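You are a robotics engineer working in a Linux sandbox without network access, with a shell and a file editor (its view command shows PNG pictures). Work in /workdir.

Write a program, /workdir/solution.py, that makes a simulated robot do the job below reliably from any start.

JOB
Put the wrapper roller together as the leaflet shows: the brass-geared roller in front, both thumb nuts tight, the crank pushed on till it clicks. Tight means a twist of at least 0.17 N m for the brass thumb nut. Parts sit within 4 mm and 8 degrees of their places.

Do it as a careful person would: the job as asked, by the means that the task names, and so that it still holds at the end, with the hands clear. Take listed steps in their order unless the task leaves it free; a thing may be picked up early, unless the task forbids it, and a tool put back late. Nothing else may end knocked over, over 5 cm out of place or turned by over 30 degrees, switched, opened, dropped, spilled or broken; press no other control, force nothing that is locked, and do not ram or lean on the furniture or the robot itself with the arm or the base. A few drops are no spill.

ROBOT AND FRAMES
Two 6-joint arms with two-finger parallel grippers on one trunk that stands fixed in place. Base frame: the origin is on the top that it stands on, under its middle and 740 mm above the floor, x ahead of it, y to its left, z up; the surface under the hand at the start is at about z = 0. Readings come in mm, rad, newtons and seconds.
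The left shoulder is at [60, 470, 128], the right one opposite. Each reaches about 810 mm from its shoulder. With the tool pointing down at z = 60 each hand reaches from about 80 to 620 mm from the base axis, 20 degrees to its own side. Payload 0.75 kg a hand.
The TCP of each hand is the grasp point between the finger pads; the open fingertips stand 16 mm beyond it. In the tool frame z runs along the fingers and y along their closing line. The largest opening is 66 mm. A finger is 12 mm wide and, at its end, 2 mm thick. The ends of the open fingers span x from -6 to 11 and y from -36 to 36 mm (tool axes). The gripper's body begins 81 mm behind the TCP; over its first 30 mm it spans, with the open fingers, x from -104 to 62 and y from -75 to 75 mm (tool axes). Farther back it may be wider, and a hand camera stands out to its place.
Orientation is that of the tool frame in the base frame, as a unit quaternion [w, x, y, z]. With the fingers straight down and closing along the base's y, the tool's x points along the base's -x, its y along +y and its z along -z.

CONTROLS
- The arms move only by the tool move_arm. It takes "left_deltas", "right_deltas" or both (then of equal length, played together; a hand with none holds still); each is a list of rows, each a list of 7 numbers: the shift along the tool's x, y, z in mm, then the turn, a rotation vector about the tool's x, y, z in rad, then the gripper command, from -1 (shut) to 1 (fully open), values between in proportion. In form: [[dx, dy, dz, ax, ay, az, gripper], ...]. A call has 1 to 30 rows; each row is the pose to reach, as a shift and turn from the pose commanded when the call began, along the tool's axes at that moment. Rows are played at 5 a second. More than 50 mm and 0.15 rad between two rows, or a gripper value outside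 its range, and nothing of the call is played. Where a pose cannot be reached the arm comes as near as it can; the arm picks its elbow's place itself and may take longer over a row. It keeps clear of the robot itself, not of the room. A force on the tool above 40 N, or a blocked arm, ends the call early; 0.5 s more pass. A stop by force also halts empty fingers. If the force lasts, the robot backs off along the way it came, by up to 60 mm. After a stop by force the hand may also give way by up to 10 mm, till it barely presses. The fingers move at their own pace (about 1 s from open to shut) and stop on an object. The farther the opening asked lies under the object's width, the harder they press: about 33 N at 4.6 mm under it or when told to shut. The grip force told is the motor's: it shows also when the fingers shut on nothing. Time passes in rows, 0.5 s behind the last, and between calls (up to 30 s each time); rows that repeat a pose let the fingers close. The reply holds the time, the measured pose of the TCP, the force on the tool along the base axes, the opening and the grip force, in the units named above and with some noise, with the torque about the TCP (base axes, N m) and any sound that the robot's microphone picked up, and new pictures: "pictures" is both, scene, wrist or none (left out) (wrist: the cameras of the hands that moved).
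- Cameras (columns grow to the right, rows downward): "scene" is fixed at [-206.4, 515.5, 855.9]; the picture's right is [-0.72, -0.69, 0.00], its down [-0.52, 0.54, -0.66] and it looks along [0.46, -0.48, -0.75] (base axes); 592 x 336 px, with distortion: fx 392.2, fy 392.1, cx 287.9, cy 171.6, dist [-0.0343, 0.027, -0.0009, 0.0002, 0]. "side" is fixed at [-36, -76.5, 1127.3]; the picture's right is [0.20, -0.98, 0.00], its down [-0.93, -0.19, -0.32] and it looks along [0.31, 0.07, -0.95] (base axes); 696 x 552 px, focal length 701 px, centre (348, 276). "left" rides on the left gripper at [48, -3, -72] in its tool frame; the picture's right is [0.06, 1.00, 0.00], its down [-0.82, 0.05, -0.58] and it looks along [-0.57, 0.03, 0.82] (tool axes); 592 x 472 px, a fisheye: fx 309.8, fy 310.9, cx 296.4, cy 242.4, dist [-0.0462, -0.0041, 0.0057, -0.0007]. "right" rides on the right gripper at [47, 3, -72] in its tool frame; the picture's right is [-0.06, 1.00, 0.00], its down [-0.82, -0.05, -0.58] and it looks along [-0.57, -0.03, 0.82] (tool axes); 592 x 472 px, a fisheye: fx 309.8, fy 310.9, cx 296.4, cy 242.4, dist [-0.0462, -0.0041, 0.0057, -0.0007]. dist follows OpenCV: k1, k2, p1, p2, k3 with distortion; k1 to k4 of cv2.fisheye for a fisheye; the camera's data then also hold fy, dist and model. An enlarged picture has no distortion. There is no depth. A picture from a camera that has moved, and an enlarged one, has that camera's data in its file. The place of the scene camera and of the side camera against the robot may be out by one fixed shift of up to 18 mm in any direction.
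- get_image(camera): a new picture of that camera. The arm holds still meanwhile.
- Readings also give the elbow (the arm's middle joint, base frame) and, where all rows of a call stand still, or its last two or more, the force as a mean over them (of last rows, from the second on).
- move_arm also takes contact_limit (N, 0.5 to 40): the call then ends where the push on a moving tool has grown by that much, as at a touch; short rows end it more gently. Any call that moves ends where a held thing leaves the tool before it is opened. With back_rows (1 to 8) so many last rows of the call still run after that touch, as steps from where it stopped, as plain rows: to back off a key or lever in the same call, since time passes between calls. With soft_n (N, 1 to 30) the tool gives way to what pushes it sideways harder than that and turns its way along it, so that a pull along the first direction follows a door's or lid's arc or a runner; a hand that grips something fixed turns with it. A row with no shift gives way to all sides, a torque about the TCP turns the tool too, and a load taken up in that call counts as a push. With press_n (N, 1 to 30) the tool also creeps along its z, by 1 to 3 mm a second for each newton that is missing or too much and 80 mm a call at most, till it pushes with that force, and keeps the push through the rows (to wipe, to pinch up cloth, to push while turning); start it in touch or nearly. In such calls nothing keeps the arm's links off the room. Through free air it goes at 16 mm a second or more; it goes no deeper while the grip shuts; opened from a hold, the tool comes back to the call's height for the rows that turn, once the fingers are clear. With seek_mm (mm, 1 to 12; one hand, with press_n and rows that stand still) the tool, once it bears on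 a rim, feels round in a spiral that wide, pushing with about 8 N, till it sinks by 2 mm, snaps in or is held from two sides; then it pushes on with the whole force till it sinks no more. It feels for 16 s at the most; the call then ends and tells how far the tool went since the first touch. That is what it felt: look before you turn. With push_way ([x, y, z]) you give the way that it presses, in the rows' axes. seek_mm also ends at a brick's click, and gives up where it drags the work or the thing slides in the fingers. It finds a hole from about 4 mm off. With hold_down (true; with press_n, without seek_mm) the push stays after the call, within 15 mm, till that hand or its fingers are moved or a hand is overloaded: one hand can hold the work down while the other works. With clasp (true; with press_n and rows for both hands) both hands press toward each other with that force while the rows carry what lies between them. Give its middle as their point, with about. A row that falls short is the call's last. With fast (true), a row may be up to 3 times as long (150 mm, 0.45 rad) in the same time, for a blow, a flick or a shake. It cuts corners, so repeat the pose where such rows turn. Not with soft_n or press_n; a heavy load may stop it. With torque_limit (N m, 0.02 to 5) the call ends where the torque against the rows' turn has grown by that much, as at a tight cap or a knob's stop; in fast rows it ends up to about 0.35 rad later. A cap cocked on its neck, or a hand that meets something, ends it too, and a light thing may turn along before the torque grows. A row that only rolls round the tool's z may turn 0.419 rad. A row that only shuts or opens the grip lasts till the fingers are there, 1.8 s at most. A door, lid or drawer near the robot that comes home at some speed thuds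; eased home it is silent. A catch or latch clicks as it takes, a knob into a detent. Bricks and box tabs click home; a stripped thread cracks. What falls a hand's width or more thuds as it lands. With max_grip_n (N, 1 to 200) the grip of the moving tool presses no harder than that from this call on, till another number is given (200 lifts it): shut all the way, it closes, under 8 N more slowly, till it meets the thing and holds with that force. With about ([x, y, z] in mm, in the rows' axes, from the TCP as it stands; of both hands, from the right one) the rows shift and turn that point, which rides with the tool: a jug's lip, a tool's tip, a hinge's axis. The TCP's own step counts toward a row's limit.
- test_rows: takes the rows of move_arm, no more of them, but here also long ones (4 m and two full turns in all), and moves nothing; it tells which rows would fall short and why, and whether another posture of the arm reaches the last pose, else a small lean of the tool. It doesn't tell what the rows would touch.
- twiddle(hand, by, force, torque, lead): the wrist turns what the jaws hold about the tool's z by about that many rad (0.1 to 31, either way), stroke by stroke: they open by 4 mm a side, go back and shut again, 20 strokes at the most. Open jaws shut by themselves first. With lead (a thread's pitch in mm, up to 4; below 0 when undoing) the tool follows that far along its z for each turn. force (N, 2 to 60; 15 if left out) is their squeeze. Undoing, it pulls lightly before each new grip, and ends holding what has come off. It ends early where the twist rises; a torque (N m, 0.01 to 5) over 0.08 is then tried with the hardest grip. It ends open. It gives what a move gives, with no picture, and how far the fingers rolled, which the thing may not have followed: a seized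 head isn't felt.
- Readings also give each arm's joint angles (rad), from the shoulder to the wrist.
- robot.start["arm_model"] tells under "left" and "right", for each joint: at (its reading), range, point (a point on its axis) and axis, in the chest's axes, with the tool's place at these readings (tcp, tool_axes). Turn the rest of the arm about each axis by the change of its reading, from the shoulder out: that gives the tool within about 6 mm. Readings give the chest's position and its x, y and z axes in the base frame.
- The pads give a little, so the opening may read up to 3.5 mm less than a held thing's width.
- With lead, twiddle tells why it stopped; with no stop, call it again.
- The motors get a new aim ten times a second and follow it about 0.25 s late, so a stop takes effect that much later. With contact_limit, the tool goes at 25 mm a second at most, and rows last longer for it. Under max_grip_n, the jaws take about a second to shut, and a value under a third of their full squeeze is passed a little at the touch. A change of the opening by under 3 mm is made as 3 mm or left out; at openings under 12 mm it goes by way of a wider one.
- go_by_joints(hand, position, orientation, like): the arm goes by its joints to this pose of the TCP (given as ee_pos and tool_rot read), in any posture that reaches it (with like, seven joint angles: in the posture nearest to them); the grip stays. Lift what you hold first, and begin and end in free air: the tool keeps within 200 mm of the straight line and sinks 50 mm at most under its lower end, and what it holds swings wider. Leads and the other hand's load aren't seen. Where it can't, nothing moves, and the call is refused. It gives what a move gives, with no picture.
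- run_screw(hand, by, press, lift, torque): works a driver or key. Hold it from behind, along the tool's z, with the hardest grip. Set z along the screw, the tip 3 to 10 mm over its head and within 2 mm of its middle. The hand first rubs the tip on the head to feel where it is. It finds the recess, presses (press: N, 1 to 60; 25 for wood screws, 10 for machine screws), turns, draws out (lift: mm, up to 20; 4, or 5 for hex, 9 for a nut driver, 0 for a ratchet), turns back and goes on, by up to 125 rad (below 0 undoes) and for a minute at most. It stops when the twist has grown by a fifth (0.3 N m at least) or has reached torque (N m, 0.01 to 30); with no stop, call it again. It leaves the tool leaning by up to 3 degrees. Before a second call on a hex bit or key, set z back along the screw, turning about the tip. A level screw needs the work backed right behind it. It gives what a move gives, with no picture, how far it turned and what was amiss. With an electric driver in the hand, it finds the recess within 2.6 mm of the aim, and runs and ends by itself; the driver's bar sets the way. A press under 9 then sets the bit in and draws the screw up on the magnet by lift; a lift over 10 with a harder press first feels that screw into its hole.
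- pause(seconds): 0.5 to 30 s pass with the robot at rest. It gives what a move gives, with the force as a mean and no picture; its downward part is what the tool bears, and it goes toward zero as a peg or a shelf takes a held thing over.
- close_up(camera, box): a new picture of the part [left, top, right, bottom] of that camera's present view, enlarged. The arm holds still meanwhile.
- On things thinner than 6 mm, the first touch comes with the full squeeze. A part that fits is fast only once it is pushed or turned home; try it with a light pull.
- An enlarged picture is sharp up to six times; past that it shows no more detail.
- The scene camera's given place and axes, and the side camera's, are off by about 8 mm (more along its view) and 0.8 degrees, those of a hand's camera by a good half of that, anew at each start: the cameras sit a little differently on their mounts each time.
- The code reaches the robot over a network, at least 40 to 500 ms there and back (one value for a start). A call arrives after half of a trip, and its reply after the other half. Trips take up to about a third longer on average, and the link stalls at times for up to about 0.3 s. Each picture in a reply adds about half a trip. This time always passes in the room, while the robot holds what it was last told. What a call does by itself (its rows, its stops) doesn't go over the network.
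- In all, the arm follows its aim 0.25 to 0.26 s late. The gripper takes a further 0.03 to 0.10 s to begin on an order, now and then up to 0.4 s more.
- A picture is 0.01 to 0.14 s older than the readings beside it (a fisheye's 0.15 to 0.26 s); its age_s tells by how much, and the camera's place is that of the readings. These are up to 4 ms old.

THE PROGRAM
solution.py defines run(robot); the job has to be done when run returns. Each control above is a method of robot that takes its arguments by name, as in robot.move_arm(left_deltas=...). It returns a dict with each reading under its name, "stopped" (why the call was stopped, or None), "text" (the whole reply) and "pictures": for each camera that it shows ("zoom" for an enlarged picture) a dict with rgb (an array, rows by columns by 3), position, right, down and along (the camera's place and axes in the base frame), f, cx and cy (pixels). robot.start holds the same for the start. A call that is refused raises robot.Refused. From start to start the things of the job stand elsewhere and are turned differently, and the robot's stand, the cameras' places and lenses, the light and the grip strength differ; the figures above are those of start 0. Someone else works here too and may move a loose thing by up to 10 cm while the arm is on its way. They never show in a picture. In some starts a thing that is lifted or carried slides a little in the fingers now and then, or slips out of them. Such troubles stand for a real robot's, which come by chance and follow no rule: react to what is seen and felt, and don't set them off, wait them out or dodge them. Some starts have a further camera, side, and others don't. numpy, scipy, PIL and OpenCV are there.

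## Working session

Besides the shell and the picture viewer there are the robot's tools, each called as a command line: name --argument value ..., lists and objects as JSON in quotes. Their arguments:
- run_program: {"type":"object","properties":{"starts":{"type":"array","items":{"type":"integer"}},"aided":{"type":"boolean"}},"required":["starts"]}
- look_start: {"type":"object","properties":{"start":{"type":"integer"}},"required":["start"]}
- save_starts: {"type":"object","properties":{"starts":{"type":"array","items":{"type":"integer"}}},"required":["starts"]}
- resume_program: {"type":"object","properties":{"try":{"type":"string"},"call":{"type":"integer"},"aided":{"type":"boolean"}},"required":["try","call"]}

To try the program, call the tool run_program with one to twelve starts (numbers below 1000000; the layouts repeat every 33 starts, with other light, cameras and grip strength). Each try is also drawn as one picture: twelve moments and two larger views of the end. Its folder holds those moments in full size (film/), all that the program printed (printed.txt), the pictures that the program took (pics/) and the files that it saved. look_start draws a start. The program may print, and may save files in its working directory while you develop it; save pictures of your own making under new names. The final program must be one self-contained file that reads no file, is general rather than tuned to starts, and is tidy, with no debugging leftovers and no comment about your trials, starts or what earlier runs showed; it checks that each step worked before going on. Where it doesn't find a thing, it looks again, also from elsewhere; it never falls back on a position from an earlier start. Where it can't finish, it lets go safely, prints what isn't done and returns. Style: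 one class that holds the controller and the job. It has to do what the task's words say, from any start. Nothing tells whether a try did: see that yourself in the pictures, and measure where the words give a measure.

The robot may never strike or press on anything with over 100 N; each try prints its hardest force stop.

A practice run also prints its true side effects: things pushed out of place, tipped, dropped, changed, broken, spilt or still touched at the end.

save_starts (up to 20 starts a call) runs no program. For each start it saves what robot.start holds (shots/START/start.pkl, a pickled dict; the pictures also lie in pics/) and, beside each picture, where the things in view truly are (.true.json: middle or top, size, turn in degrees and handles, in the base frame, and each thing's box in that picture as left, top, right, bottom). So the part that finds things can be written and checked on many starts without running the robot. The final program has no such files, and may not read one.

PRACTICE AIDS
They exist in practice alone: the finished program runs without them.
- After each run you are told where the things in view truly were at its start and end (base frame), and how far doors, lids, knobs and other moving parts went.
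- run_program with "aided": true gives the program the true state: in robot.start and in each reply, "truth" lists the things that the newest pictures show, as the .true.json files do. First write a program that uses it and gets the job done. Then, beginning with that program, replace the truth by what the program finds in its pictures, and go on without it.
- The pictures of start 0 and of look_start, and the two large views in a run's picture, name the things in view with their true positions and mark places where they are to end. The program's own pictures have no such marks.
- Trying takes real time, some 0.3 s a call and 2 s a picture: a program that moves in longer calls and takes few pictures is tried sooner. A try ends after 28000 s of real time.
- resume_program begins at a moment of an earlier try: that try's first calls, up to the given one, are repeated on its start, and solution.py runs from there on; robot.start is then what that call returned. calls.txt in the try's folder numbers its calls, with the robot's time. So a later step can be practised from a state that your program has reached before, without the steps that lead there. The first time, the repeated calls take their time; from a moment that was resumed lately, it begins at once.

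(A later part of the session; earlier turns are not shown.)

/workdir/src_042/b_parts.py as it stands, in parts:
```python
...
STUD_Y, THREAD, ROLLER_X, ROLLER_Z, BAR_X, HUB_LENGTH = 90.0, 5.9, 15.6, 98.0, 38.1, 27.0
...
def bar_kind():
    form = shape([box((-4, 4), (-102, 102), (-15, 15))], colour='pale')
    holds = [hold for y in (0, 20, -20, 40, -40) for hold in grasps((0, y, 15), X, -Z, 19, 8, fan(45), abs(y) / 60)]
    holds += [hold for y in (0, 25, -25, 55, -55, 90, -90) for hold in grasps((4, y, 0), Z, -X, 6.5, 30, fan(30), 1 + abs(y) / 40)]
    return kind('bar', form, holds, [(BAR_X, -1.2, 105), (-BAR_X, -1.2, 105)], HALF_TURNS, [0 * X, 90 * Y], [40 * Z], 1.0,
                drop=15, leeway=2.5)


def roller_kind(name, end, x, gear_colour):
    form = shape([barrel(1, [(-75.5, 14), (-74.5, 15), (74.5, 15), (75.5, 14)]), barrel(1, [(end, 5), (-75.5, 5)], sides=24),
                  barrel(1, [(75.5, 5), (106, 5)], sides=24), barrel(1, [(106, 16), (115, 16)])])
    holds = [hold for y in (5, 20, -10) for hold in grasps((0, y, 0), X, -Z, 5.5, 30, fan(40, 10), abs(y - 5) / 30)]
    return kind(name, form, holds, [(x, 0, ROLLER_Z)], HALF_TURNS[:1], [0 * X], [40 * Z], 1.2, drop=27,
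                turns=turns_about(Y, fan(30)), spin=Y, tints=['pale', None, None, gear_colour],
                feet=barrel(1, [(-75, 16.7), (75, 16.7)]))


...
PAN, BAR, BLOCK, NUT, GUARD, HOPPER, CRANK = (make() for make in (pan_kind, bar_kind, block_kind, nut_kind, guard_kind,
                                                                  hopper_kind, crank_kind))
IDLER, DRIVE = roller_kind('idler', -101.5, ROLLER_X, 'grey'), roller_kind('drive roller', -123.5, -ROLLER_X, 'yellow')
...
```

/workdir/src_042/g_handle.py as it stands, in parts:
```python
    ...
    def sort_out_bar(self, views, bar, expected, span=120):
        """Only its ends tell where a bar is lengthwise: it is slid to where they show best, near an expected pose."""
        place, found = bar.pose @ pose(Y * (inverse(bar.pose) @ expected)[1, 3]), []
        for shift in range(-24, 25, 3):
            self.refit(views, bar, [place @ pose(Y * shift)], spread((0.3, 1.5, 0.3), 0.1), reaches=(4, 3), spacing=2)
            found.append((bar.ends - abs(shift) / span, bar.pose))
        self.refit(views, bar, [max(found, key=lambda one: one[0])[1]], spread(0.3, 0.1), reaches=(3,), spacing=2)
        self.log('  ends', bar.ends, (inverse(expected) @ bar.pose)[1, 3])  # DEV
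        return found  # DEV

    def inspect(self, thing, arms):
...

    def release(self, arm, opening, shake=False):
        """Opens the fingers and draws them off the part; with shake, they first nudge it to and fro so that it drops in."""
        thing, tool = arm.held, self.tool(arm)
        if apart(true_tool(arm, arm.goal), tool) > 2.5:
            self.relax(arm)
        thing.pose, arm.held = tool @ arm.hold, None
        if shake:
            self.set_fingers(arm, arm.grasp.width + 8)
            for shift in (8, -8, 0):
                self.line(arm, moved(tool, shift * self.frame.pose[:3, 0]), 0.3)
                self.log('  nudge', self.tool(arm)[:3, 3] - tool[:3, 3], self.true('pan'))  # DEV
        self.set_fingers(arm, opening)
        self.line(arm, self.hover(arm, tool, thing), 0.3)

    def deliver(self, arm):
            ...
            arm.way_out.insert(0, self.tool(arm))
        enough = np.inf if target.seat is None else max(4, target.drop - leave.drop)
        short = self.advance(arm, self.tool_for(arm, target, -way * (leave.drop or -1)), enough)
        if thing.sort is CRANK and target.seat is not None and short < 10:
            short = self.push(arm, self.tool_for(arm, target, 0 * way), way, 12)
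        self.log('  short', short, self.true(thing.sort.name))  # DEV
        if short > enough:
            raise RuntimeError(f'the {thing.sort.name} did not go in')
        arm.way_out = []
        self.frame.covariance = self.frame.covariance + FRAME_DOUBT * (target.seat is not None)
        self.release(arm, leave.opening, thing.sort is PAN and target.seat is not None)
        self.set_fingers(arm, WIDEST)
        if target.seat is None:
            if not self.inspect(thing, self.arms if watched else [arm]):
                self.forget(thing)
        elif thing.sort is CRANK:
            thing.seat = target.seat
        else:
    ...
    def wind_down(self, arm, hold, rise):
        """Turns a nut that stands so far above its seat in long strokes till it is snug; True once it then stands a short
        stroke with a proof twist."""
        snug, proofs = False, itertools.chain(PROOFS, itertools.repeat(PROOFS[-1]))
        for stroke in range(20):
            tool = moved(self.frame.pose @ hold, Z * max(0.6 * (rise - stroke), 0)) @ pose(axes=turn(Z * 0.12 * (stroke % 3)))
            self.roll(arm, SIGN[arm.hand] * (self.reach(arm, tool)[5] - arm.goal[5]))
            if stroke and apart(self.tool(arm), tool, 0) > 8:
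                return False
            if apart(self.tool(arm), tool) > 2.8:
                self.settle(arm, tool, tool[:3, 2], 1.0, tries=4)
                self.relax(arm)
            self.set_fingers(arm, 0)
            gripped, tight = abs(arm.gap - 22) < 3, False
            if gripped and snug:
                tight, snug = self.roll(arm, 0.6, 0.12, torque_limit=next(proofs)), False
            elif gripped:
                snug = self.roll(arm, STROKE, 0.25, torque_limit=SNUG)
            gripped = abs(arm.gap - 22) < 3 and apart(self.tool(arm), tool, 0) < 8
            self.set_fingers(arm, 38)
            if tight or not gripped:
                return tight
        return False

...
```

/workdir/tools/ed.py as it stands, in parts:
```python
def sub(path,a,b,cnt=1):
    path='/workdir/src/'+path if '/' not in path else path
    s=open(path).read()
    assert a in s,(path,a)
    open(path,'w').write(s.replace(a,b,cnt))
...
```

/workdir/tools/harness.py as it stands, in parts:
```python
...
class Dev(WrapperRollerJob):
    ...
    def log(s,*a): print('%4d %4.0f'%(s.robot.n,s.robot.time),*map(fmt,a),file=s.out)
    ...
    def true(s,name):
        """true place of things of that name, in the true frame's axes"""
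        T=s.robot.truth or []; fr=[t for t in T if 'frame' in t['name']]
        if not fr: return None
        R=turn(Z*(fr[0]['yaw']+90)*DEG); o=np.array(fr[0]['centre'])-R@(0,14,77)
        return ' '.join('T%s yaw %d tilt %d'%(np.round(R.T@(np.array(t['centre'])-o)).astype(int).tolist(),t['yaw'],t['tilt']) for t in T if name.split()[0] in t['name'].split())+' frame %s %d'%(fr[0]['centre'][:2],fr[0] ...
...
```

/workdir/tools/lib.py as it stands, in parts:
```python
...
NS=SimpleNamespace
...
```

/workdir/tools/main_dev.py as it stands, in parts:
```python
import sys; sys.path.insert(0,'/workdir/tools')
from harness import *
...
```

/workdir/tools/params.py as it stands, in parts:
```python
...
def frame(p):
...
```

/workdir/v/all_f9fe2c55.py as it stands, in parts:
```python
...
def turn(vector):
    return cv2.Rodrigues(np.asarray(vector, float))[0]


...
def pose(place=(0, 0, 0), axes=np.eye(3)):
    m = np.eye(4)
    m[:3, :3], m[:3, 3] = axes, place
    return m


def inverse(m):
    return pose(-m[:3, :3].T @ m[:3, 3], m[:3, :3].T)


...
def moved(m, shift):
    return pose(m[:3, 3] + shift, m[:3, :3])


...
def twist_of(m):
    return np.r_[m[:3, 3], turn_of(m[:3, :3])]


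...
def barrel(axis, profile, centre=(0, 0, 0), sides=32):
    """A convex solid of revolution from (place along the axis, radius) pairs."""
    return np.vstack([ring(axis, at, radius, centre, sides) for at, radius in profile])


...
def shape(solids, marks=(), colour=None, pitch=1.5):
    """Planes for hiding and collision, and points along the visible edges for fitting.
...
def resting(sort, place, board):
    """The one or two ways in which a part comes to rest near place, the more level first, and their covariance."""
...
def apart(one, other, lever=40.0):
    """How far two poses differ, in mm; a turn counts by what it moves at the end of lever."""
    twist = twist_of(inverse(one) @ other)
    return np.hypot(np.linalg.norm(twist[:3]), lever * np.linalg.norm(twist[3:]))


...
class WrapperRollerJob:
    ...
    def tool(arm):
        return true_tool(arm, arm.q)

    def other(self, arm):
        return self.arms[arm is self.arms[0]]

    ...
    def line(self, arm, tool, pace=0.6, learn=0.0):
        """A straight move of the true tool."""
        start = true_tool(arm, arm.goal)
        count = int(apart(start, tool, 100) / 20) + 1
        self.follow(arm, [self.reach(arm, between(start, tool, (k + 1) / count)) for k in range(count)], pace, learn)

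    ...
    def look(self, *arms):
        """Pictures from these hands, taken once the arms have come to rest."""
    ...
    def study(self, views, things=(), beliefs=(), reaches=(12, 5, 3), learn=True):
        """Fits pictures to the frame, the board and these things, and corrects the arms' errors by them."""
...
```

```bash
cd /workdir && cat > /tmp/e.py <<'EOF'
import sys; sys.path.insert(0,'/workdir/tools')
from ed import *
sub('b_parts.py',"feet=barrel(1, [(-75, 16.7), (75, 16.7)]))","feet=barrel(1, [(-75, 16.7), (75, 16.7)], sides=31))")
sub('b_parts.py',"form = shape([box((-4, 4), (-102, 102), (-15, 15))], colour='pale')","form = shape([box((-4.1, 4.1), (-102, 102), (-15, 15))], colour='pale')")
sub('b_parts.py',"[(BAR_X, -1.2, 105), (-BAR_X, -1.2, 105)]","[(BAR_X, -0.8, 105), (-BAR_X, -0.8, 105)]")
sub('g_handle.py',"if stroke and apart(self.tool(arm), tool, 0) > 8:","if stroke and np.linalg.norm((self.tool(arm) - tool)[:2, 3]) > 7:")
sub('g_handle.py',"""    def release(self, arm, opening, shake=False):""",'''    def centre_bar(self, arm, seat):
        """Slides a held bar that stands in its slots to their middle; with its height known, its ends show that best."""
        views, bar = self.look(self.other(arm)), arm.held
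        self.study(views, learn=False)
        bar.pose = place = self.frame.pose @ seat
        self.sort_out_bar(views, bar, place, 400)
        off = (inverse(place) @ bar.pose)[1, 3]
        self.log('  centre', off, self.true('bar'))  # DEV
        if bar.ends > 0.35 and 1 < abs(off) < 12:
            self.line(arm, moved(self.tool(arm), Z - off * place[:3, 1]), 0.3)

    def release(self, arm, opening, shake=False):''')
sub('g_handle.py',"""        arm.way_out = []
        self.frame.covariance""","""        if thing.sort is BAR and target.seat is not None and watched:
            self.centre_bar(arm, target.seat)
        arm.way_out = []
        self.frame.covariance""")
sub('g_handle.py',"        return found  # DEV\n","")
EOF
python3 /tmp/e.py && cp tools/main_dev.py solution.py && python3 - <<'EOF'
import sys; sys.path.insert(0,'/workdir/tools')
from lib import *
b=NS(pose=pose((415,0,0)))
for sp in (0,6,-6,20):
    print(twist_of(resting(IDLER,pose((420,285,25),turn(Y*sp*DEG)),b)[0][0]).round(3))
EOF
ls runs/043_start150/mark_* | head -8; grep -n "MARK" runs/043_start150/log.txt | head -8
```

```text
[420.   285.    24.61   0.    -0.     0.  ]
[420.   285.    24.61   0.    -0.     0.  ]
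[420.   285.    24.61   0.     0.     0.  ]
[420.   285.    24.61   0.    -0.     0.  ]
runs/043_start150/mark_0029.pkl
runs/043_start150/mark_0038.pkl
runs/043_start150/mark_0087.pkl
runs/043_start150/mark_0100.pkl
runs/043_start150/mark_0135.pkl
runs/043_start150/mark_0145.pkl
runs/043_start150/mark_0181.pkl
runs/043_start150/mark_0193.pkl
82:  29   40 MARK step pan
91:  38   75 MARK step pan
131:  87  129 MARK step bar
141: 100  156 MARK step bar
169: 135  198 MARK step bar
179: 145  217 MARK step bar
209: 181  257 MARK step idler
219: 193  281 MARK step idler
```

run_program --starts '[199,201,205,210,222,225,226,227,228,229,230,198]' --aided true

```text
start 199: the program ran to its end; ended at 1268 s after 737 calls; force stops 0; side effects: none; picture: runs/044_start199/film.png
truly, at the start (base frame, mm): steel flour pan middle [241.0, 323.0, 18.0], turned -166.0 degrees; white wiper bar middle [515.0, -290.0, 23.0], turned -90.0 degrees; drive roller middle [490.0, 281.0, 25.0], turned 0.0 degrees; blue bearing block middle [172.0, -135.0, 15.0], turned -54.0 degrees; white wiper bar middle [470.0, -290.0, 23.0], turned -90.0 degrees; idler roller middle [420.0, 292.0, 25.0], turned 0.0 degrees; blue bearing block middle [169.0, 82.0, 15.0], turned -106.0 degrees; yellow hopper middle [208.0, -315.0, 26.0], turned -119.0 degrees; grey gear guard middle [375.0, -195.0, 58.0], turned -90.0 degrees; brass thumb nut middle [265.0, -43.0, 17.0], turned -132.0 degrees; brass thumb nut middle [279.0, -183.0, 17.0], turned -178.0 degrees; crank middle [400.0, -317.0, 19.0], turned 0.0 degrees; red roller frame middle [415.0, 14.0, 77.0], turned -90.0 degrees; green drying board middle [385.0, 0.0, 11.0], turned -90.0 degrees; wrapper roller leaflet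 middle [637.0, 0.0, 133.0], turned -90.0 degrees
truly, at the end (base frame, mm): steel flour pan middle [415.0, 0.0, 31.0], turned 90.0 degrees; white wiper bar middle [377.0, -2.0, 105.0], turned -90.0 degrees; drive roller middle [399.0, -2.0, 98.0], turned 0.0 degrees; blue bearing block middle [415.0, -91.0, 118.0], turned -90.0 degrees; white wiper bar middle [453.0, -2.0, 105.0], turned -90.0 degrees; idler roller middle [430.0, 6.0, 98.0], turned 180.0 degrees; blue bearing block middle [415.0, 91.0, 118.0], turned -90.0 degrees; yellow hopper middle [416.0, -1.0, 134.0], turned -90.0 degrees; grey gear guard middle [414.0, 115.0, 71.0], turned -90.0 degrees; brass thumb nut middle [415.0, 90.0, 142.0], turned 51.0 degrees; brass thumb nut middle [415.0, -90.0, 142.0], turned 74.0 degrees; crank middle [400.0, -144.0, 70.0], turned 17.0 degrees; delivery label middle [295.0, -650.0, 75.0], turned -90.0 degrees; label feeder middle [321.0, -650.0, 38.0], turned -90.0 degrees; prawn dumpling pack middle [125.0, -665.0, 20.0], turned -87.0 degrees; chicken dumpling pack middle [25.0, -665.0, 20.0], turned -87.0 degrees
The wrapper roller is put together.
calls 737 pics 104 real 1446 cpu 85

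start 201: the program ran to its end; ended at 1436 s after 856 calls; force stops 0; side effects: none; picture: runs/044_start201/film.png
truly, at the start (base frame, mm): steel flour pan middle [274.0, 395.0, 18.0], turned 43.0 degrees; white wiper bar middle [536.0, -331.0, 23.0], turned 114.0 degrees; drive roller middle [490.0, 281.0, 25.0], turned 0.0 degrees; blue bearing block middle [262.0, 213.0, 23.0], turned 5.0 degrees; white wiper bar middle [470.0, -290.0, 23.0], turned -90.0 degrees; idler roller middle [420.0, 292.0, 25.0], turned 0.0 degrees; blue bearing block middle [159.0, 18.0, 15.0], turned 86.0 degrees; yellow hopper middle [205.0, -322.0, 26.0], turned -117.0 degrees; grey gear guard middle [375.0, -195.0, 58.0], turned -90.0 degrees; brass thumb nut middle [282.0, -74.0, 17.0], turned -77.0 degrees; brass thumb nut middle [263.0, -189.0, 17.0], turned -112.0 degrees; crank middle [400.0, -317.0, 19.0], turned 0.0 degrees; red roller frame middle [415.0, 14.0, 77.0], turned -90.0 degrees; green drying board middle [385.0, 0.0, 11.0], turned -90.0 degrees; wrapper roller leaflet middle [637.0, 0.0, 133.0], turned -90.0 degrees
truly, at the end (base frame, mm): steel flour pan middle [414.0, -2.0, 31.0], turned -90.0 degrees; white wiper bar middle [377.0, 0.0, 105.0], turned -90.0 degrees; drive roller middle [399.0, -2.0, 98.0], turned 180.0 degrees; blue bearing block middle [415.0, 91.0, 119.0], turned 90.0 degrees; white wiper bar middle [453.0, 0.0, 105.0], turned -90.0 degrees; idler roller middle [431.0, 5.0, 98.0], turned 180.0 degrees; blue bearing block middle [414.0, -91.0, 119.0], turned -90.0 degrees; yellow hopper middle [415.0, 0.0, 134.0], turned -89.0 degrees; grey gear guard middle [415.0, 114.0, 71.0], turned -90.0 degrees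; brass thumb nut middle [415.0, 90.0, 142.0], turned -79.0 degrees; brass thumb nut middle [415.0, -90.0, 142.0], turned -121.0 degrees; crank middle [400.0, -144.0, 70.0], turned 1.0 degrees; delivery label middle [295.0, -650.0, 75.0], turned -90.0 degrees; label feeder middle [321.0, -650.0, 38.0], turned -90.0 degrees; prawn dumpling pack middle [125.0, -665.0, 20.0], turned -87.0 degrees; chicken dumpling pack middle [25.0, -665.0, 20.0], turned -87.0 degrees
The wrapper roller is put together.
calls 856 pics 118 real 1619 cpu 92

start 205: the program ran to its end; ended at 1237 s after 693 calls; force stops 0; side effects: none; picture: runs/044_start205/film.png
truly, at the start (base frame, mm): steel flour pan middle [212.0, 306.0, 17.0], turned 17.0 degrees; white wiper bar middle [515.0, -290.0, 23.0], turned -90.0 degrees; drive roller middle [490.0, 281.0, 25.0], turned 0.0 degrees; blue bearing block middle [274.0, -15.0, 23.0], turned -99.0 degrees; white wiper bar middle [489.0, -336.0, 23.0], turned 88.0 degrees; idler roller middle [420.0, 292.0, 25.0], turned 0.0 degrees; blue bearing block middle [127.0, 80.0, 15.0], turned 104.0 degrees; yellow hopper middle [255.0, -294.0, 30.0], turned -169.0 degrees; grey gear guard middle [375.0, -195.0, 58.0], turned -90.0 degrees; brass thumb nut middle [262.0, -59.0, 17.0], turned 14.0 degrees; brass thumb nut middle [275.0, -155.0, 17.0], turned -90.0 degrees; crank middle [400.0, -317.0, 19.0], turned 0.0 degrees; red roller frame middle [415.0, 14.0, 77.0], turned -90.0 degrees; green drying board middle [385.0, 0.0, 11.0], turned -90.0 degrees; wrapper roller leaflet middle [637.0, 0.0, 133.0], turned -90.0 degrees
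truly, at the end (base frame, mm): steel flour pan middle [413.0, 1.0, 31.0], turned -90.0 degrees; white wiper bar middle [453.0, 0.0, 105.0], turned -90.0 degrees; drive roller middle [399.0, -2.0, 98.0], turned 180.0 degrees; blue bearing block middle [414.0, 92.0, 118.0], turned -90.0 degrees; white wiper bar middle [376.0, 0.0, 105.0], turned 90.0 degrees; idler roller middle [431.0, 5.0, 98.0], turned -180.0 degrees; blue bearing block middle [415.0, -89.0, 118.0], turned -90.0 degrees; yellow hopper middle [414.0, 0.0, 134.0], turned -90.0 degrees; grey gear guard middle [414.0, 115.0, 71.0], turned -90.0 degrees; brass thumb nut middle [415.0, 91.0, 142.0], turned 156.0 degrees; brass thumb nut middle [415.0, -89.0, 142.0], turned 175.0 degrees; crank middle [399.0, -144.0, 70.0], turned 1.0 degrees; delivery label middle [295.0, -650.0, 75.0], turned -90.0 degrees; label feeder middle [321.0, -650.0, 38.0], turned -90.0 degrees; prawn dumpling pack middle [125.0, -665.0, 20.0], turned -87.0 degrees; chicken dumpling pack middle [25.0, -665.0, 20.0], turned -87.0 degrees
The wrapper roller is put together.
calls 693 pics 97 real 1453 cpu 83

start 210: the program ran to its end; ended at 1243 s after 786 calls; force stops 0; side effects: none; picture: runs/044_start210/film.png
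truly, at the start (base frame, mm): steel flour pan middle [307.0, 354.0, 18.0], turned -176.0 degrees; white wiper bar middle [515.0, -290.0, 23.0], turned -90.0 degrees; drive roller middle [490.0, 281.0, 25.0], turned 0.0 degrees; blue bearing block middle [151.0, -46.0, 15.0], turned -75.0 degrees; white wiper bar middle [470.0, -290.0, 23.0], turned -90.0 degrees; idler roller middle [420.0, 292.0, 25.0], turned 0.0 degrees; blue bearing block middle [274.0, 184.0, 23.0], turned 175.0 degrees; yellow hopper middle [199.0, -313.0, 26.0], turned 47.0 degrees; grey gear guard middle [375.0, -195.0, 58.0], turned -90.0 degrees; brass thumb nut middle [275.0, -85.0, 17.0], turned -90.0 degrees; brass thumb nut middle [295.0, -172.0, 17.0], turned 2.0 degrees; crank middle [400.0, -317.0, 19.0], turned 0.0 degrees; red roller frame middle [415.0, 14.0, 77.0], turned -90.0 degrees; green drying board middle [385.0, 0.0, 11.0], turned -90.0 degrees; wrapper roller leaflet middle [644.0, 4.0, 133.0], turned -90.0 degrees
truly, at the end (base frame, mm): steel flour pan middle [413.0, 1.0, 31.0], turned -90.0 degrees; white wiper bar middle [377.0, -2.0, 105.0], turned -90.0 degrees; drive roller middle [399.0, -2.0, 98.0], turned 180.0 degrees; blue bearing block middle [415.0, -90.0, 118.0], turned 90.0 degrees; white wiper bar middle [453.0, -1.0, 105.0], turned -90.0 degrees; idler roller middle [431.0, 6.0, 98.0], turned 180.0 degrees; blue bearing block middle [415.0, 91.0, 118.0], turned -90.0 degrees; yellow hopper middle [415.0, 0.0, 134.0], turned 91.0 degrees; grey gear guard middle [414.0, 115.0, 71.0], turned -90.0 degrees; brass thumb nut middle [415.0, 90.0, 142.0], turned -37.0 degrees; brass thumb nut middle [415.0, -90.0, 142.0], turned 92.0 degrees; crank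 middle [399.0, -144.0, 70.0], turned 2.0 degrees; delivery label middle [295.0, -650.0, 75.0], turned -90.0 degrees; label feeder middle [321.0, -650.0, 38.0], turned -90.0 degrees; prawn dumpling pack middle [125.0, -665.0, 20.0], turned -87.0 degrees; chicken dumpling pack middle [25.0, -665.0, 20.0], turned -87.0 degrees
The wrapper roller is put together.
calls 786 pics 108 real 1479 cpu 89

start 222: the program ran to its end; ended at 1310 s after 726 calls; force stops 0; side effects: none; picture: runs/044_start222/film.png
truly, at the start (base frame, mm): steel flour pan middle [234.0, 363.0, 18.0], turned 78.0 degrees; white wiper bar middle [515.0, -290.0, 23.0], turned -90.0 degrees; drive roller middle [490.0, 281.0, 25.0], turned 0.0 degrees; blue bearing block middle [218.0, 161.0, 19.0], turned -133.0 degrees; white wiper bar middle [470.0, -290.0, 23.0], turned -90.0 degrees; idler roller middle [420.0, 292.0, 25.0], turned 0.0 degrees; blue bearing block middle [284.0, -53.0, 23.0], turned 125.0 degrees; yellow hopper middle [230.0, -369.0, 26.0], turned -51.0 degrees; grey gear guard middle [375.0, -195.0, 58.0], turned -90.0 degrees; brass thumb nut middle [285.0, -144.0, 17.0], turned -141.0 degrees; brass thumb nut middle [288.0, -209.0, 17.0], turned 21.0 degrees; crank middle [400.0, -317.0, 19.0], turned 0.0 degrees; red roller frame middle [415.0, 14.0, 77.0], turned -90.0 degrees; green drying board middle [385.0, 0.0, 11.0], turned -90.0 degrees; wrapper roller leaflet middle [645.0, -7.0, 133.0], turned -90.0 degrees
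truly, at the end (base frame, mm): steel flour pan middle [413.0, 0.0, 31.0], turned -90.0 degrees; white wiper bar middle [377.0, 0.0, 105.0], turned -90.0 degrees; drive roller middle [399.0, -2.0, 98.0], turned 180.0 degrees; blue bearing block middle [414.0, 91.0, 118.0], turned -90.0 degrees; white wiper bar middle [453.0, -2.0, 105.0], turned -90.0 degrees; idler roller middle [430.0, 6.0, 98.0], turned 180.0 degrees; blue bearing block middle [414.0, -91.0, 118.0], turned -90.0 degrees; yellow hopper middle [416.0, 0.0, 134.0], turned 90.0 degrees; grey gear guard middle [415.0, 114.0, 71.0], turned -90.0 degrees; brass thumb nut middle [415.0, 90.0, 142.0], turned -34.0 degrees; brass thumb nut middle [415.0, -90.0, 142.0], turned -4.0 degrees; crank middle [399.0, -144.0, 70.0], turned 5.0 degrees; delivery label middle [295.0, -650.0, 75.0], turned -90.0 degrees; label feeder middle [321.0, -650.0, 38.0], turned -90.0 degrees; prawn dumpling pack middle [125.0, -665.0, 20.0], turned -87.0 degrees
The wrapper roller is put together.
calls 726 pics 109 real 1548 cpu 90

start 225: the program ran to its end; ended at 1492 s after 757 calls; force stops 0; side effects: none; picture: runs/044_start225/film.png
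truly, at the start (base frame, mm): steel flour pan middle [235.0, 303.0, 18.0], turned -14.0 degrees; white wiper bar middle [515.0, -290.0, 23.0], turned -90.0 degrees; drive roller middle [490.0, 281.0, 25.0], turned 0.0 degrees; blue bearing block middle [278.0, 27.0, 23.0], turned -101.0 degrees; white wiper bar middle [470.0, -290.0, 23.0], turned -90.0 degrees; idler roller middle [420.0, 292.0, 25.0], turned 0.0 degrees; blue bearing block middle [148.0, -40.0, 15.0], turned -18.0 degrees; yellow hopper middle [247.0, -344.0, 30.0], turned 3.0 degrees; grey gear guard middle [375.0, -195.0, 58.0], turned -90.0 degrees; brass thumb nut middle [270.0, -24.0, 17.0], turned 128.0 degrees; brass thumb nut middle [289.0, -206.0, 17.0], turned 5.0 degrees; crank middle [400.0, -317.0, 19.0], turned 0.0 degrees; red roller frame middle [415.0, 14.0, 77.0], turned -90.0 degrees; green drying board middle [385.0, 0.0, 11.0], turned -90.0 degrees; wrapper roller leaflet middle [637.0, 0.0, 133.0], turned -90.0 degrees
truly, at the end (base frame, mm): steel flour pan middle [413.0, 0.0, 31.0], turned 90.0 degrees; white wiper bar middle [377.0, -1.0, 105.0], turned -90.0 degrees; drive roller middle [399.0, -2.0, 98.0], turned 0.0 degrees; blue bearing block middle [415.0, -89.0, 118.0], turned -90.0 degrees; white wiper bar middle [452.0, -2.0, 105.0], turned -90.0 degrees; idler roller middle [431.0, 6.0, 98.0], turned -180.0 degrees; blue bearing block middle [414.0, 91.0, 118.0], turned 90.0 degrees; yellow hopper middle [415.0, -1.0, 136.0], turned 90.0 degrees; grey gear guard middle [415.0, 115.0, 71.0], turned -90.0 degrees; brass thumb nut middle [415.0, 90.0, 142.0], turned -119.0 degrees; brass thumb nut middle [415.0, -90.0, 142.0], turned 57.0 degrees; crank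 middle [399.0, -144.0, 70.0], turned 3.0 degrees; delivery label middle [295.0, -650.0, 75.0], turned -90.0 degrees; label feeder middle [321.0, -650.0, 38.0], turned -90.0 degrees; prawn dumpling pack middle [125.0, -665.0, 20.0], turned -87.0 degrees; chicken dumpling pack middle [25.0, -665.0, 20.0], turned -87.0 degrees
The wrapper roller is put together.
calls 757 pics 111 real 1655 cpu 90

start 226: the program ran to its end; ended at 1198 s after 742 calls; force stops 1, the hardest at 40 N; side effects: none; picture: runs/044_start226/film.png
truly, at the start (base frame, mm): steel flour pan middle [267.0, 346.0, 18.0], turned -108.0 degrees; white wiper bar middle [515.0, -290.0, 23.0], turned -90.0 degrees; drive roller middle [490.0, 281.0, 25.0], turned 0.0 degrees; blue bearing block middle [286.0, 71.0, 23.0], turned -28.0 degrees; white wiper bar middle [470.0, -290.0, 23.0], turned -90.0 degrees; idler roller middle [420.0, 292.0, 25.0], turned 0.0 degrees; blue bearing block middle [174.0, 56.0, 15.0], turned -145.0 degrees; yellow hopper middle [227.0, -322.0, 26.0], turned 62.0 degrees; grey gear guard middle [375.0, -195.0, 58.0], turned -90.0 degrees; brass thumb nut middle [270.0, -51.0, 17.0], turned -120.0 degrees; brass thumb nut middle [275.0, -155.0, 17.0], turned -90.0 degrees; crank middle [400.0, -317.0, 19.0], turned 0.0 degrees; red roller frame middle [415.0, 14.0, 77.0], turned -90.0 degrees; green drying board middle [385.0, 0.0, 11.0], turned -90.0 degrees; wrapper roller leaflet middle [637.0, 0.0, 133.0], turned -90.0 degrees
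truly, at the end (base frame, mm): steel flour pan middle [413.0, 0.0, 31.0], turned -90.0 degrees; white wiper bar middle [377.0, -2.0, 105.0], turned 90.0 degrees; drive roller middle [399.0, -2.0, 98.0], turned 180.0 degrees; blue bearing block middle [415.0, -89.0, 118.0], turned -90.0 degrees; white wiper bar middle [453.0, 0.0, 105.0], turned -90.0 degrees; idler roller middle [431.0, 6.0, 98.0], turned 180.0 degrees; blue bearing block middle [415.0, 90.0, 118.0], turned 90.0 degrees; yellow hopper middle [416.0, -1.0, 134.0], turned 90.0 degrees; grey gear guard middle [415.0, 115.0, 71.0], turned -90.0 degrees; brass thumb nut middle [415.0, 90.0, 142.0], turned -41.0 degrees; brass thumb nut middle [415.0, -90.0, 142.0], turned 26.0 degrees; crank middle [399.0, -144.0, 70.0], turned 5.0 degrees; delivery label middle [295.0, -650.0, 75.0], turned -90.0 degrees; label feeder middle [321.0, -650.0, 38.0], turned -90.0 degrees; prawn dumpling pack middle [125.0, -665.0, 20.0], turned -87.0 degrees; chicken dumpling pack middle [25.0, -665.0, 20.0], turned -87.0 degrees
The wrapper roller is put together.
calls 742 pics 103 real 1374 cpu 86

start 227: the program ran to its end; ended at 498 s after 282 calls; force stops 0; side effects: none; picture: runs/044_start227/film.png
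truly, at the start (base frame, mm): steel flour pan middle [265.0, 388.0, 18.0], turned 75.0 degrees; white wiper bar middle [515.0, -290.0, 23.0], turned -90.0 degrees; drive roller middle [490.0, 281.0, 25.0], turned 0.0 degrees; blue bearing block middle [130.0, 10.0, 15.0], turned -173.0 degrees; white wiper bar middle [470.0, -290.0, 23.0], turned -90.0 degrees; idler roller middle [420.0, 292.0, 25.0], turned 0.0 degrees; blue bearing block middle [97.0, -102.0, 15.0], turned -62.0 degrees; yellow hopper middle [222.0, -381.0, 26.0], turned 109.0 degrees; grey gear guard middle [375.0, -195.0, 58.0], turned -90.0 degrees; brass thumb nut middle [260.0, -116.0, 17.0], turned 126.0 degrees; brass thumb nut middle [259.0, -159.0, 17.0], turned 95.0 degrees; crank middle [400.0, -317.0, 19.0], turned 0.0 degrees; red roller frame middle [415.0, 14.0, 77.0], turned -90.0 degrees; green drying board middle [385.0, 0.0, 11.0], turned -90.0 degrees; wrapper roller leaflet middle [639.0, 13.0, 133.0], turned -90.0 degrees
truly, at the end (base frame, mm): steel flour pan middle [414.0, 1.0, 31.0], turned -90.0 degrees; white wiper bar middle [377.0, -1.0, 105.0], turned -90.0 degrees; drive roller middle [490.0, 281.0, 25.0], turned 0.0 degrees; blue bearing block middle [130.0, 10.0, 15.0], turned -173.0 degrees; white wiper bar middle [454.0, -1.0, 105.0], turned -90.0 degrees; idler roller middle [420.0, 292.0, 25.0], turned 0.0 degrees; blue bearing block middle [97.0, -102.0, 15.0], turned -62.0 degrees; yellow hopper middle [222.0, -381.0, 26.0], turned 109.0 degrees; grey gear guard middle [375.0, -195.0, 58.0], turned -90.0 degrees; brass thumb nut middle [260.0, -116.0, 17.0], turned 126.0 degrees; brass thumb nut middle [259.0, -159.0, 17.0], turned 95.0 degrees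; crank middle [400.0, -317.0, 19.0], turned 0.0 degrees; delivery label middle [295.0, -650.0, 75.0], turned -90.0 degrees; label feeder middle [321.0, -650.0, 38.0], turned -90.0 degrees; prawn dumpling pack middle [125.0, -665.0, 20.0], turned -87.0 degrees; chicken dumpling pack middle [25.0, -665.0, 20.0], turned -87.0 degrees
Stopped: the idler is not where it was
Not done: idler, drive roller, block, nut, guard, hopper, crank
calls 282 pics 66 real 675 cpu 139

start 228: the program ran to its end; ended at 1242 s after 777 calls; force stops 0; side effects: none; picture: runs/044_start228/film.png
truly, at the start (base frame, mm): steel flour pan middle [222.0, 327.0, 17.0], turned 121.0 degrees; white wiper bar middle [515.0, -290.0, 23.0], turned -90.0 degrees; drive roller middle [490.0, 281.0, 25.0], turned 0.0 degrees; blue bearing block middle [257.0, 162.0, 23.0], turned 144.0 degrees; white wiper bar middle [470.0, -290.0, 23.0], turned -90.0 degrees; idler roller middle [420.0, 292.0, 25.0], turned 0.0 degrees; blue bearing block middle [237.0, 56.0, 23.0], turned -8.0 degrees; yellow hopper middle [192.0, -323.0, 28.0], turned 167.0 degrees; grey gear guard middle [375.0, -195.0, 58.0], turned -90.0 degrees; brass thumb nut middle [272.0, -30.0, 17.0], turned -148.0 degrees; brass thumb nut middle [275.0, -155.0, 17.0], turned -90.0 degrees; crank middle [400.0, -317.0, 19.0], turned 0.0 degrees; delivery label middle [295.0, -650.0, 75.0], turned -90.0 degrees; label feeder middle [321.0, -650.0, 38.0], turned -90.0 degrees; red roller frame middle [415.0, 14.0, 77.0], turned -90.0 degrees; prawn dumpling pack middle [125.0, -665.0, 20.0], turned -87.0 degrees
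truly, at the end (base frame, mm): steel flour pan middle [413.0, 1.0, 31.0], turned -90.0 degrees; white wiper bar middle [453.0, -3.0, 105.0], turned -90.0 degrees; drive roller middle [399.0, -2.0, 98.0], turned 0.0 degrees; blue bearing block middle [415.0, -89.0, 118.0], turned 90.0 degrees; white wiper bar middle [377.0, -1.0, 105.0], turned 90.0 degrees; idler roller middle [430.0, 7.0, 98.0], turned 180.0 degrees; blue bearing block middle [414.0, 91.0, 118.0], turned 90.0 degrees; yellow hopper middle [415.0, -1.0, 134.0], turned -90.0 degrees; grey gear guard middle [414.0, 115.0, 71.0], turned -90.0 degrees; brass thumb nut middle [415.0, 90.0, 142.0], turned -100.0 degrees; brass thumb nut middle [414.0, -90.0, 142.0], turned -69.0 degrees; crank middle [398.0, -144.0, 70.0], turned 179.0 degrees; delivery label middle [295.0, -650.0, 75.0], turned -90.0 degrees; label feeder middle [321.0, -650.0, 38.0], turned -90.0 degrees; prawn dumpling pack middle [125.0, -665.0, 20.0], turned -87.0 degrees; chicken dumpling pack middle [25.0, -665.0, 20.0], turned -87.0 degrees
The wrapper roller is put together.
calls 777 pics 121 real 1456 cpu 102

start 229: the program ran to its end; ended at 1610 s after 951 calls; force stops 0; side effects: none; picture: runs/044_start229/film.png
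truly, at the start (base frame, mm): steel flour pan middle [244.0, 320.0, 18.0], turned -66.0 degrees; white wiper bar middle [515.0, -290.0, 23.0], turned -90.0 degrees; drive roller middle [490.0, 281.0, 25.0], turned 0.0 degrees; blue bearing block middle [134.0, -36.0, 15.0], turned 9.0 degrees; white wiper bar middle [470.0, -290.0, 23.0], turned -90.0 degrees; idler roller middle [420.0, 292.0, 25.0], turned 0.0 degrees; blue bearing block middle [128.0, -141.0, 15.0], turned -86.0 degrees; yellow hopper middle [213.0, -323.0, 26.0], turned -96.0 degrees; grey gear guard middle [375.0, -195.0, 58.0], turned -90.0 degrees; brass thumb nut middle [259.0, -101.0, 17.0], turned -14.0 degrees; brass thumb nut middle [275.0, -155.0, 17.0], turned -90.0 degrees; crank middle [400.0, -317.0, 19.0], turned 0.0 degrees; red roller frame middle [415.0, 14.0, 77.0], turned -90.0 degrees; green drying board middle [385.0, 0.0, 11.0], turned -90.0 degrees; wrapper roller leaflet middle [637.0, 0.0, 133.0], turned -90.0 degrees
truly, at the end (base frame, mm): steel flour pan middle [414.0, 0.0, 31.0], turned 90.0 degrees; white wiper bar middle [377.0, -1.0, 105.0], turned -90.0 degrees; drive roller middle [399.0, -7.0, 98.0], turned 0.0 degrees; blue bearing block middle [415.0, 90.0, 118.0], turned -90.0 degrees; white wiper bar middle [453.0, -1.0, 105.0], turned -90.0 degrees; idler roller middle [431.0, 4.0, 98.0], turned 180.0 degrees; blue bearing block middle [415.0, -92.0, 118.0], turned -90.0 degrees; yellow hopper middle [212.0, -323.0, 26.0], turned -96.0 degrees; grey gear guard middle [283.0, 54.0, 58.0], turned 177.0 degrees; brass thumb nut middle [415.0, 89.0, 142.0], turned 5.0 degrees; brass thumb nut middle [415.0, -91.0, 142.0], turned 81.0 degrees; crank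 middle [400.0, -318.0, 19.0], turned 0.0 degrees; delivery label middle [295.0, -650.0, 75.0], turned -90.0 degrees; label feeder middle [321.0, -650.0, 38.0], turned -90.0 degrees; prawn dumpling pack middle [125.0, -665.0, 20.0], turned -87.0 degrees
Stopped: the left hand was pushed aside
Not done: guard, hopper, crank
calls 951 pics 141 real 1866 cpu 138

start 230: the program ran to its end; ended at 1158 s after 716 calls; force stops 0; side effects: none; picture: runs/044_start230/film.png
truly, at the start (base frame, mm): steel flour pan middle [260.0, 338.0, 18.0], turned 71.0 degrees; white wiper bar middle [515.0, -290.0, 23.0], turned -90.0 degrees; drive roller middle [490.0, 281.0, 25.0], turned 0.0 degrees; blue bearing block middle [266.0, 115.0, 23.0], turned 91.0 degrees; white wiper bar middle [470.0, -290.0, 23.0], turned -90.0 degrees; idler roller middle [420.0, 292.0, 25.0], turned 0.0 degrees; blue bearing block middle [214.0, -3.0, 19.0], turned 73.0 degrees; yellow hopper middle [212.0, -298.0, 26.0], turned 126.0 degrees; grey gear guard middle [375.0, -195.0, 58.0], turned -90.0 degrees; brass thumb nut middle [275.0, -85.0, 17.0], turned -90.0 degrees; brass thumb nut middle [275.0, -155.0, 17.0], turned -90.0 degrees; crank middle [400.0, -317.0, 19.0], turned 0.0 degrees; red roller frame middle [415.0, 14.0, 77.0], turned -90.0 degrees; green drying board middle [385.0, 0.0, 11.0], turned -90.0 degrees; wrapper roller leaflet middle [641.0, -10.0, 133.0], turned -89.0 degrees
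truly, at the end (base frame, mm): steel flour pan middle [413.0, 1.0, 31.0], turned 90.0 degrees; white wiper bar middle [377.0, -1.0, 105.0], turned -90.0 degrees; drive roller middle [399.0, -2.0, 98.0], turned 0.0 degrees; blue bearing block middle [415.0, 90.0, 118.0], turned 90.0 degrees; white wiper bar middle [453.0, -3.0, 105.0], turned -90.0 degrees; idler roller middle [431.0, 5.0, 98.0], turned 180.0 degrees; blue bearing block middle [415.0, -90.0, 118.0], turned 90.0 degrees; yellow hopper middle [415.0, 1.0, 134.0], turned -90.0 degrees; grey gear guard middle [414.0, 114.0, 71.0], turned -90.0 degrees; brass thumb nut middle [415.0, 90.0, 142.0], turned -100.0 degrees; brass thumb nut middle [415.0, -90.0, 142.0], turned 33.0 degrees; crank middle [399.0, -144.0, 70.0], turned 10.0 degrees; delivery label middle [295.0, -650.0, 75.0], turned -90.0 degrees; label feeder middle [321.0, -650.0, 38.0], turned -90.0 degrees; prawn dumpling pack middle [125.0, -665.0, 20.0], turned -87.0 degrees; chicken dumpling pack middle [25.0, -665.0, 20.0], turned -87.0 degrees
The wrapper roller is put together.
calls 716 pics 111 real 1409 cpu 100

start 198: the program ran to its end; ended at 1336 s after 746 calls; force stops 0; side effects: none; picture: runs/044_start198/film.png
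truly, at the start (base frame, mm): steel flour pan middle [225.0, 285.0, 18.0], turned -153.0 degrees; white wiper bar middle [515.0, -290.0, 23.0], turned -90.0 degrees; drive roller middle [490.0, 281.0, 25.0], turned 0.0 degrees; blue bearing block middle [294.0, 120.0, 23.0], turned -177.0 degrees; white wiper bar middle [558.0, -355.0, 4.0], turned 87.0 degrees; idler roller middle [420.0, 292.0, 25.0], turned 0.0 degrees; blue bearing block middle [225.0, 32.0, 19.0], turned 83.0 degrees; yellow hopper middle [179.0, -300.0, 26.0], turned -51.0 degrees; grey gear guard middle [375.0, -195.0, 58.0], turned -90.0 degrees; brass thumb nut middle [275.0, -85.0, 17.0], turned -90.0 degrees; brass thumb nut middle [269.0, -139.0, 17.0], turned -77.0 degrees; crank middle [400.0, -317.0, 19.0], turned 0.0 degrees; red roller frame middle [415.0, 14.0, 77.0], turned -90.0 degrees; green drying board middle [385.0, 0.0, 11.0], turned -90.0 degrees; wrapper roller leaflet middle [640.0, 68.0, 133.0], turned -90.0 degrees
truly, at the end (base frame, mm): steel flour pan middle [413.0, 0.0, 31.0], turned 90.0 degrees; white wiper bar middle [453.0, 0.0, 105.0], turned -90.0 degrees; drive roller middle [399.0, -2.0, 98.0], turned 180.0 degrees; blue bearing block middle [415.0, 90.0, 118.0], turned 90.0 degrees; white wiper bar middle [377.0, 0.0, 105.0], turned 90.0 degrees; idler roller middle [431.0, 8.0, 98.0], turned 180.0 degrees; blue bearing block middle [415.0, -89.0, 118.0], turned 90.0 degrees; yellow hopper middle [415.0, -1.0, 134.0], turned 90.0 degrees; grey gear guard middle [415.0, 115.0, 71.0], turned -90.0 degrees; brass thumb nut middle [415.0, -90.0, 142.0], turned 28.0 degrees; brass thumb nut middle [415.0, 90.0, 142.0], turned -87.0 degrees; crank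 middle [400.0, -144.0, 70.0], turned 1.0 degrees; delivery label middle [295.0, -650.0, 75.0], turned -90.0 degrees; label feeder middle [321.0, -650.0, 38.0], turned -90.0 degrees; prawn dumpling pack middle [125.0, -665.0, 20.0], turned -87.0 degrees; chicken dumpling pack middle [25.0, -665.0, 20.0], turned -87.0 degrees
The wrapper roller is put together.
calls 746 pics 112 real 1702 cpu 219
```

```bash
cd /workdir; cp -r src src_044; tools/sumry 044 | cut -c1-330
```

```text
== 044_start198: 142 fingers did not get round the bar;
== 044_start199: 709 crank did not click home;
== 044_start201: 809 crank did not click home;829 crank did not click home;
== 044_start205: 
== 044_start210: 758 crank did not click home;
== 044_start222: 428 nut is not where it was;
== 044_start225: 
== 044_start226: 39 stopped left stopped in row 1 (left hand): fo;
== 044_start227: 185 idler is not where it was;197 idler is not where it was;209 idler is not where it was;221 idler is not where it was;233 idler is not where it was;245 idler is not where it was;257 idler is not where it was;269 idler is not where it was;281 idler is not where it was;
== 044_start228: 98 stopped right stopped in row 6 (right hand): ;98 right arm was stopped: stopped in row 6 (righ;155 bar is not in its seat;
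== 044_start229: 184 idler is not where it was;196 idler is not where it was;571 a nut did not get tight;682 stopped left stopped in row 1 (left hand): he;682 left arm was stopped: stopped in row 1 (left ;722 left hand was pushed aside;737 left hand was pushed aside;755 left hand was pushed aside;771 left hand was pushed aside;8
== 044_start230: 220 stopped left stopped in row 4 (left hand): he;220 left arm was stopped: stopped in row 4 (left ;
```

```bash
cd /workdir && awk '/PLAN idler/{f=1} f' runs/044_start227/log.txt | grep -v "MARK" | cut -c1-200 | head -40
```

```text
 180  253 PLAN idler [414.5 291.6 24.0 1.0 0.1 1.3] left 1.82 open 54 to [428.7 5.7 98.0 0.3 -30.0 1.1] 21 44
 185  270   study l185 [1.6 -0.2 -0.7 -0.1 0.2 0.2] f:0.96/98 b:0.91/107
 185  270   study l185 [1.5 -0.0 -0.7 -0.1 0.2 0.2] f:0.96/97 b:0.92/107 idler:0.48/137
 185  270 TROUBLE the idler is not where it was
 188  274   frame check 1.03 [-0.3 1.8 0.0 0.0 0.0 -0.2]
 188  274   study l188 [-0.3 -0.4 0.0 -0.1 -0.2 -0.1] f:0.95/153 b:0.92/119
 194  282   study l191 [0.3 0.6 -0.5 0.0 0.0 0.2] f:0.88/63 b:0.97/193
 194  282   study l194 [-0.4 -0.2 -0.1 -0.1 -0.1 0.0] f:0.91/86 b:0.97/141
 194  282   candidate idler False 0.68 0.85 344 0.59 [411.4 291.7 25.3 0.4 -0.1 0.2]
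 194  282   candidate idler False 0.46 0.57 335 0.28 [411.2 323.4 24.7 0.4 0.3 -179.8]
 194  282   candidate idler False 0.23 0.28 328 0.10 [418.2 343.5 24.8 0.1 -0.5 -172.3]
 194  282   candidate idler False 0.35 0.37 309 0.19 [310.6 403.6 23.5 0.7 -0.0 -88.7]
 194  282   candidate idler False 0.22 0.25 309 0.10 [411.5 228.7 24.2 1.0 -0.1 -13.1]
 194  282   candidate idler True 0.64 0.80 330 0.48 [411.4 291.6 25.5 0.5 33.7 0.4]
 194  282   candidate idler True 0.67 0.79 343 0.50 [411.4 291.6 25.4 0.7 -49.8 -0.0]
 194  282   candidate idler True 0.66 0.77 339 0.49 [411.4 291.6 25.6 0.6 -19.3 0.1]
 194  282   candidate idler True 0.69 0.82 336 0.53 [411.4 291.6 25.7 0.5 21.5 0.3]
 194  282   candidate idler True 0.67 0.79 341 0.50 [411.5 291.6 25.3 0.4 54.0 0.4]
 194  282   candidate idler True 0.65 0.80 338 0.49 [411.3 291.6 25.6 0.5 -33.0 0.1]
 194  282   candidate idler True 0.68 0.83 340 0.52 [411.4 291.6 25.7 0.6 -0.3 0.2]
 194  282   candidate idler True 0.34 0.24 332 0.12 [412.2 272.7 20.0 74.2 -27.0 -155.3]
 194  282   candidate idler True 0.33 0.24 339 0.10 [411.2 271.5 24.3 70.4 12.4 161.3]
 194  282   candidate idler True 0.34 0.25 321 0.14 [412.7 272.8 13.9 55.8 -9.4 -168.4]
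 194  282 PLAN idler [411.4 291.7 25.3 0.4 -0.1 0.2] left 1.82 open 54 to [428.7 5.4 98.0 0.3 -30.0 0.9] 21 44
 197  300   study l197 [0.8 -0.2 -0.2 -0.0 0.1 0.1] f:0.96/96 b:0.92/106
 197  300   study l197 [0.7 -0.1 -0.2 -0.0 0.1 0.1] f:0.96/96 b:0.92/106 idler:0.44/140
 197  300 TROUBLE the idler is not where it was
 200  304   frame check 1.04 [0.0 1.9 0.0 0.0 0.0 -0.0]
 200  304   study l200 [-0.3 -0.3 0.1 -0.1 -0.2 -0.0] f:0.95/152 b:0.91/121
 206  311   study l203 [0.1 0.4 -0.2 0.0 0.0 0.1] f:0.88/64 b:0.96/191
 206  311   study l206 [0.1 -0.1 -0.1 -0.0 -0.0 0.1] f:0.93/83 b:0.97/145
 206  311   candidate idler False 0.67 0.82 342 0.58 [411.6 291.8 25.1 0.7 -0.2 0.5]
 206  311   candidate idler False 0.42 0.50 330 0.22 [414.5 323.4 24.6 0.0 0.2 178.2]
 206  311   candidate idler False 0.34 0.38 310 0.19 [310.5 403.7 23.4 0.7 -0.1 -88.8]
 206  311   candidate idler False 0.28 0.32 322 0.13 [421.4 344.1 24.3 0.1 -0.9 -173.5]
 206  311   candidate idler False 0.20 0.23 311 0.08 [411.4 227.9 24.2 0.9 -0.1 -13.1]
 206  311   candidate idler True 0.65 0.83 330 0.50 [411.6 291.7 25.3 0.7 31.8 0.7]
 206  311   candidate idler True 0.66 0.82 335 0.51 [411.7 291.7 25.5 1.0 -17.5 0.3]
 206  311   candidate idler True 0.65 0.80 344 0.50 [411.7 291.7 25.3 1.0 -52.1 0.0]
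 206  311   candidate idler True 0.65 0.83 340 0.51 [411.7 291.8 25.3 1.0 -35.4 0.2]
```

```bash
cd /workdir && SC=1.6 COLS=2 python3 tools/show.py 044_start227 185 197; for r in runs/04[134]_*; do echo -n "${r:5} "; grep "study" $r/log.txt | grep -oE "(idler|drive):[0-9.]+" | cut -c1,6- | tr '\n' ' '; echo; done | cut -c1-150
```

```text
041_start118 i:0.59 i:0.81 i:0.78 i:0.73 d:0.63 d:0.85 d:0.90 
041_start134 i:0.66 i:0.80 i:0.79 i:0.75 d:0.62 d:0.76 d:0.85 d:0.82 
041_start138 i:0.66 i:0.77 i:0.71 i:0.82 d:0.75 d:0.88 d:0.87 d:0.76 
041_start140 i:0.52 i:0.69 i:0.79 i:0.80 d:0.68 d:0.91 d:0.91 d:0.84 
041_start142 i:0.68 i:0.76 i:0.73 i:0.76 d:0.77 d:0.80 d:0.83 d:0.79 
041_start145 i:0.62 i:0.79 i:0.74 i:0.79 d:0.64 d:0.87 d:0.76 
041_start146 i:0.72 i:0.66 i:0.74 i:0.68 i:0.67 i:0.70 i:0.73 i:0.67 i:0.75 i:0.67 i:0.78 i:0.73 i:0.79 d:0.70 d:0.85 d:0.87 
041_start147 i:0.53 i:0.71 i:0.72 i:0.79 d:0.67 d:0.91 d:0.79 
041_start157 i:0.64 i:0.76 i:0.75 i:0.75 d:0.57 d:0.86 d:0.80 
041_start158 i:0.65 i:0.78 i:0.73 i:0.69 d:0.58 d:0.78 d:0.80 
043_start138 i:0.63 i:0.70 i:0.73 i:0.88 d:0.71 d:0.83 d:0.82 
043_start145 i:0.61 i:0.81 i:0.70 i:0.77 d:0.65 d:0.85 d:0.88 d:0.75 
043_start148 i:0.60 i:0.78 i:0.68 i:0.77 d:0.66 d:0.82 d:0.88 d:0.72 
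043_start149 i:0.58 i:0.82 i:0.77 i:0.90 d:0.83 d:0.89 d:0.88 d:0.78 
043_start150 i:0.64 i:0.77 i:0.83 d:0.71 d:0.90 d:0.84 d:0.83 
043_start152 i:0.74 i:0.78 i:0.80 d:0.64 d:0.88 d:0.85 
043_start153 i:0.68 i:0.76 i:0.75 i:0.71 d:0.69 d:0.88 d:0.82 d:0.86 
043_start154 i:0.68 i:0.76 i:0.77 i:0.78 d:0.66 d:0.83 d:0.81 
043_start155 i:0.68 i:0.76 i:0.77 i:0.81 d:0.74 d:0.85 d:0.89 
043_start175 i:0.63 i:0.82 i:0.75 i:0.75 d:0.64 d:0.91 d:0.88 d:0.76 
044_start198 i:0.67 i:0.79 i:0.80 i:0.78 d:0.69 d:0.88 d:0.88 d:0.87 
044_start199 i:0.66 i:0.76 i:0.77 d:0.62 d:0.83 d:0.77 
044_start201 i:0.72 i:0.79 i:0.80 i:0.80 d:0.67 d:0.83 d:0.81 d:0.81 
044_start205 i:0.71 i:0.78 i:0.78 i:0.79 d:0.65 d:0.88 d:0.92 
044_start210 i:0.52 i:0.80 i:0.74 i:0.88 d:0.73 d:0.87 d:0.86 d:0.83 
044_start222 i:0.68 i:0.76 i:0.73 i:0.83 d:0.66 d:0.85 d:0.88 
044_start225 i:0.66 i:0.75 i:0.72 i:0.80 d:0.57 d:0.88 d:0.91 d:0.78 
044_start226 i:0.58 i:0.75 i:0.68 i:0.74 d:0.62 d:0.77 d:0.84 
044_start227 i:0.48 i:0.44 i:0.44 i:0.47 i:0.50 i:0.43 i:0.39 i:0.38 i:0.42 
044_start228 i:0.71 i:0.82 i:0.80 i:0.80 d:0.64 d:0.87 d:0.87 d:0.87 
044_start229 i:0.33 i:0.47 i:0.59 i:0.77 i:0.79 i:0.75 d:0.72 d:0.89 d:0.91 d:0.86 d:0.78 
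044_start230 i:0.64 i:0.80 i:0.72 i:0.75 d:0.62 d:0.62 d:0.82 d:0.83 d:0.77 
```

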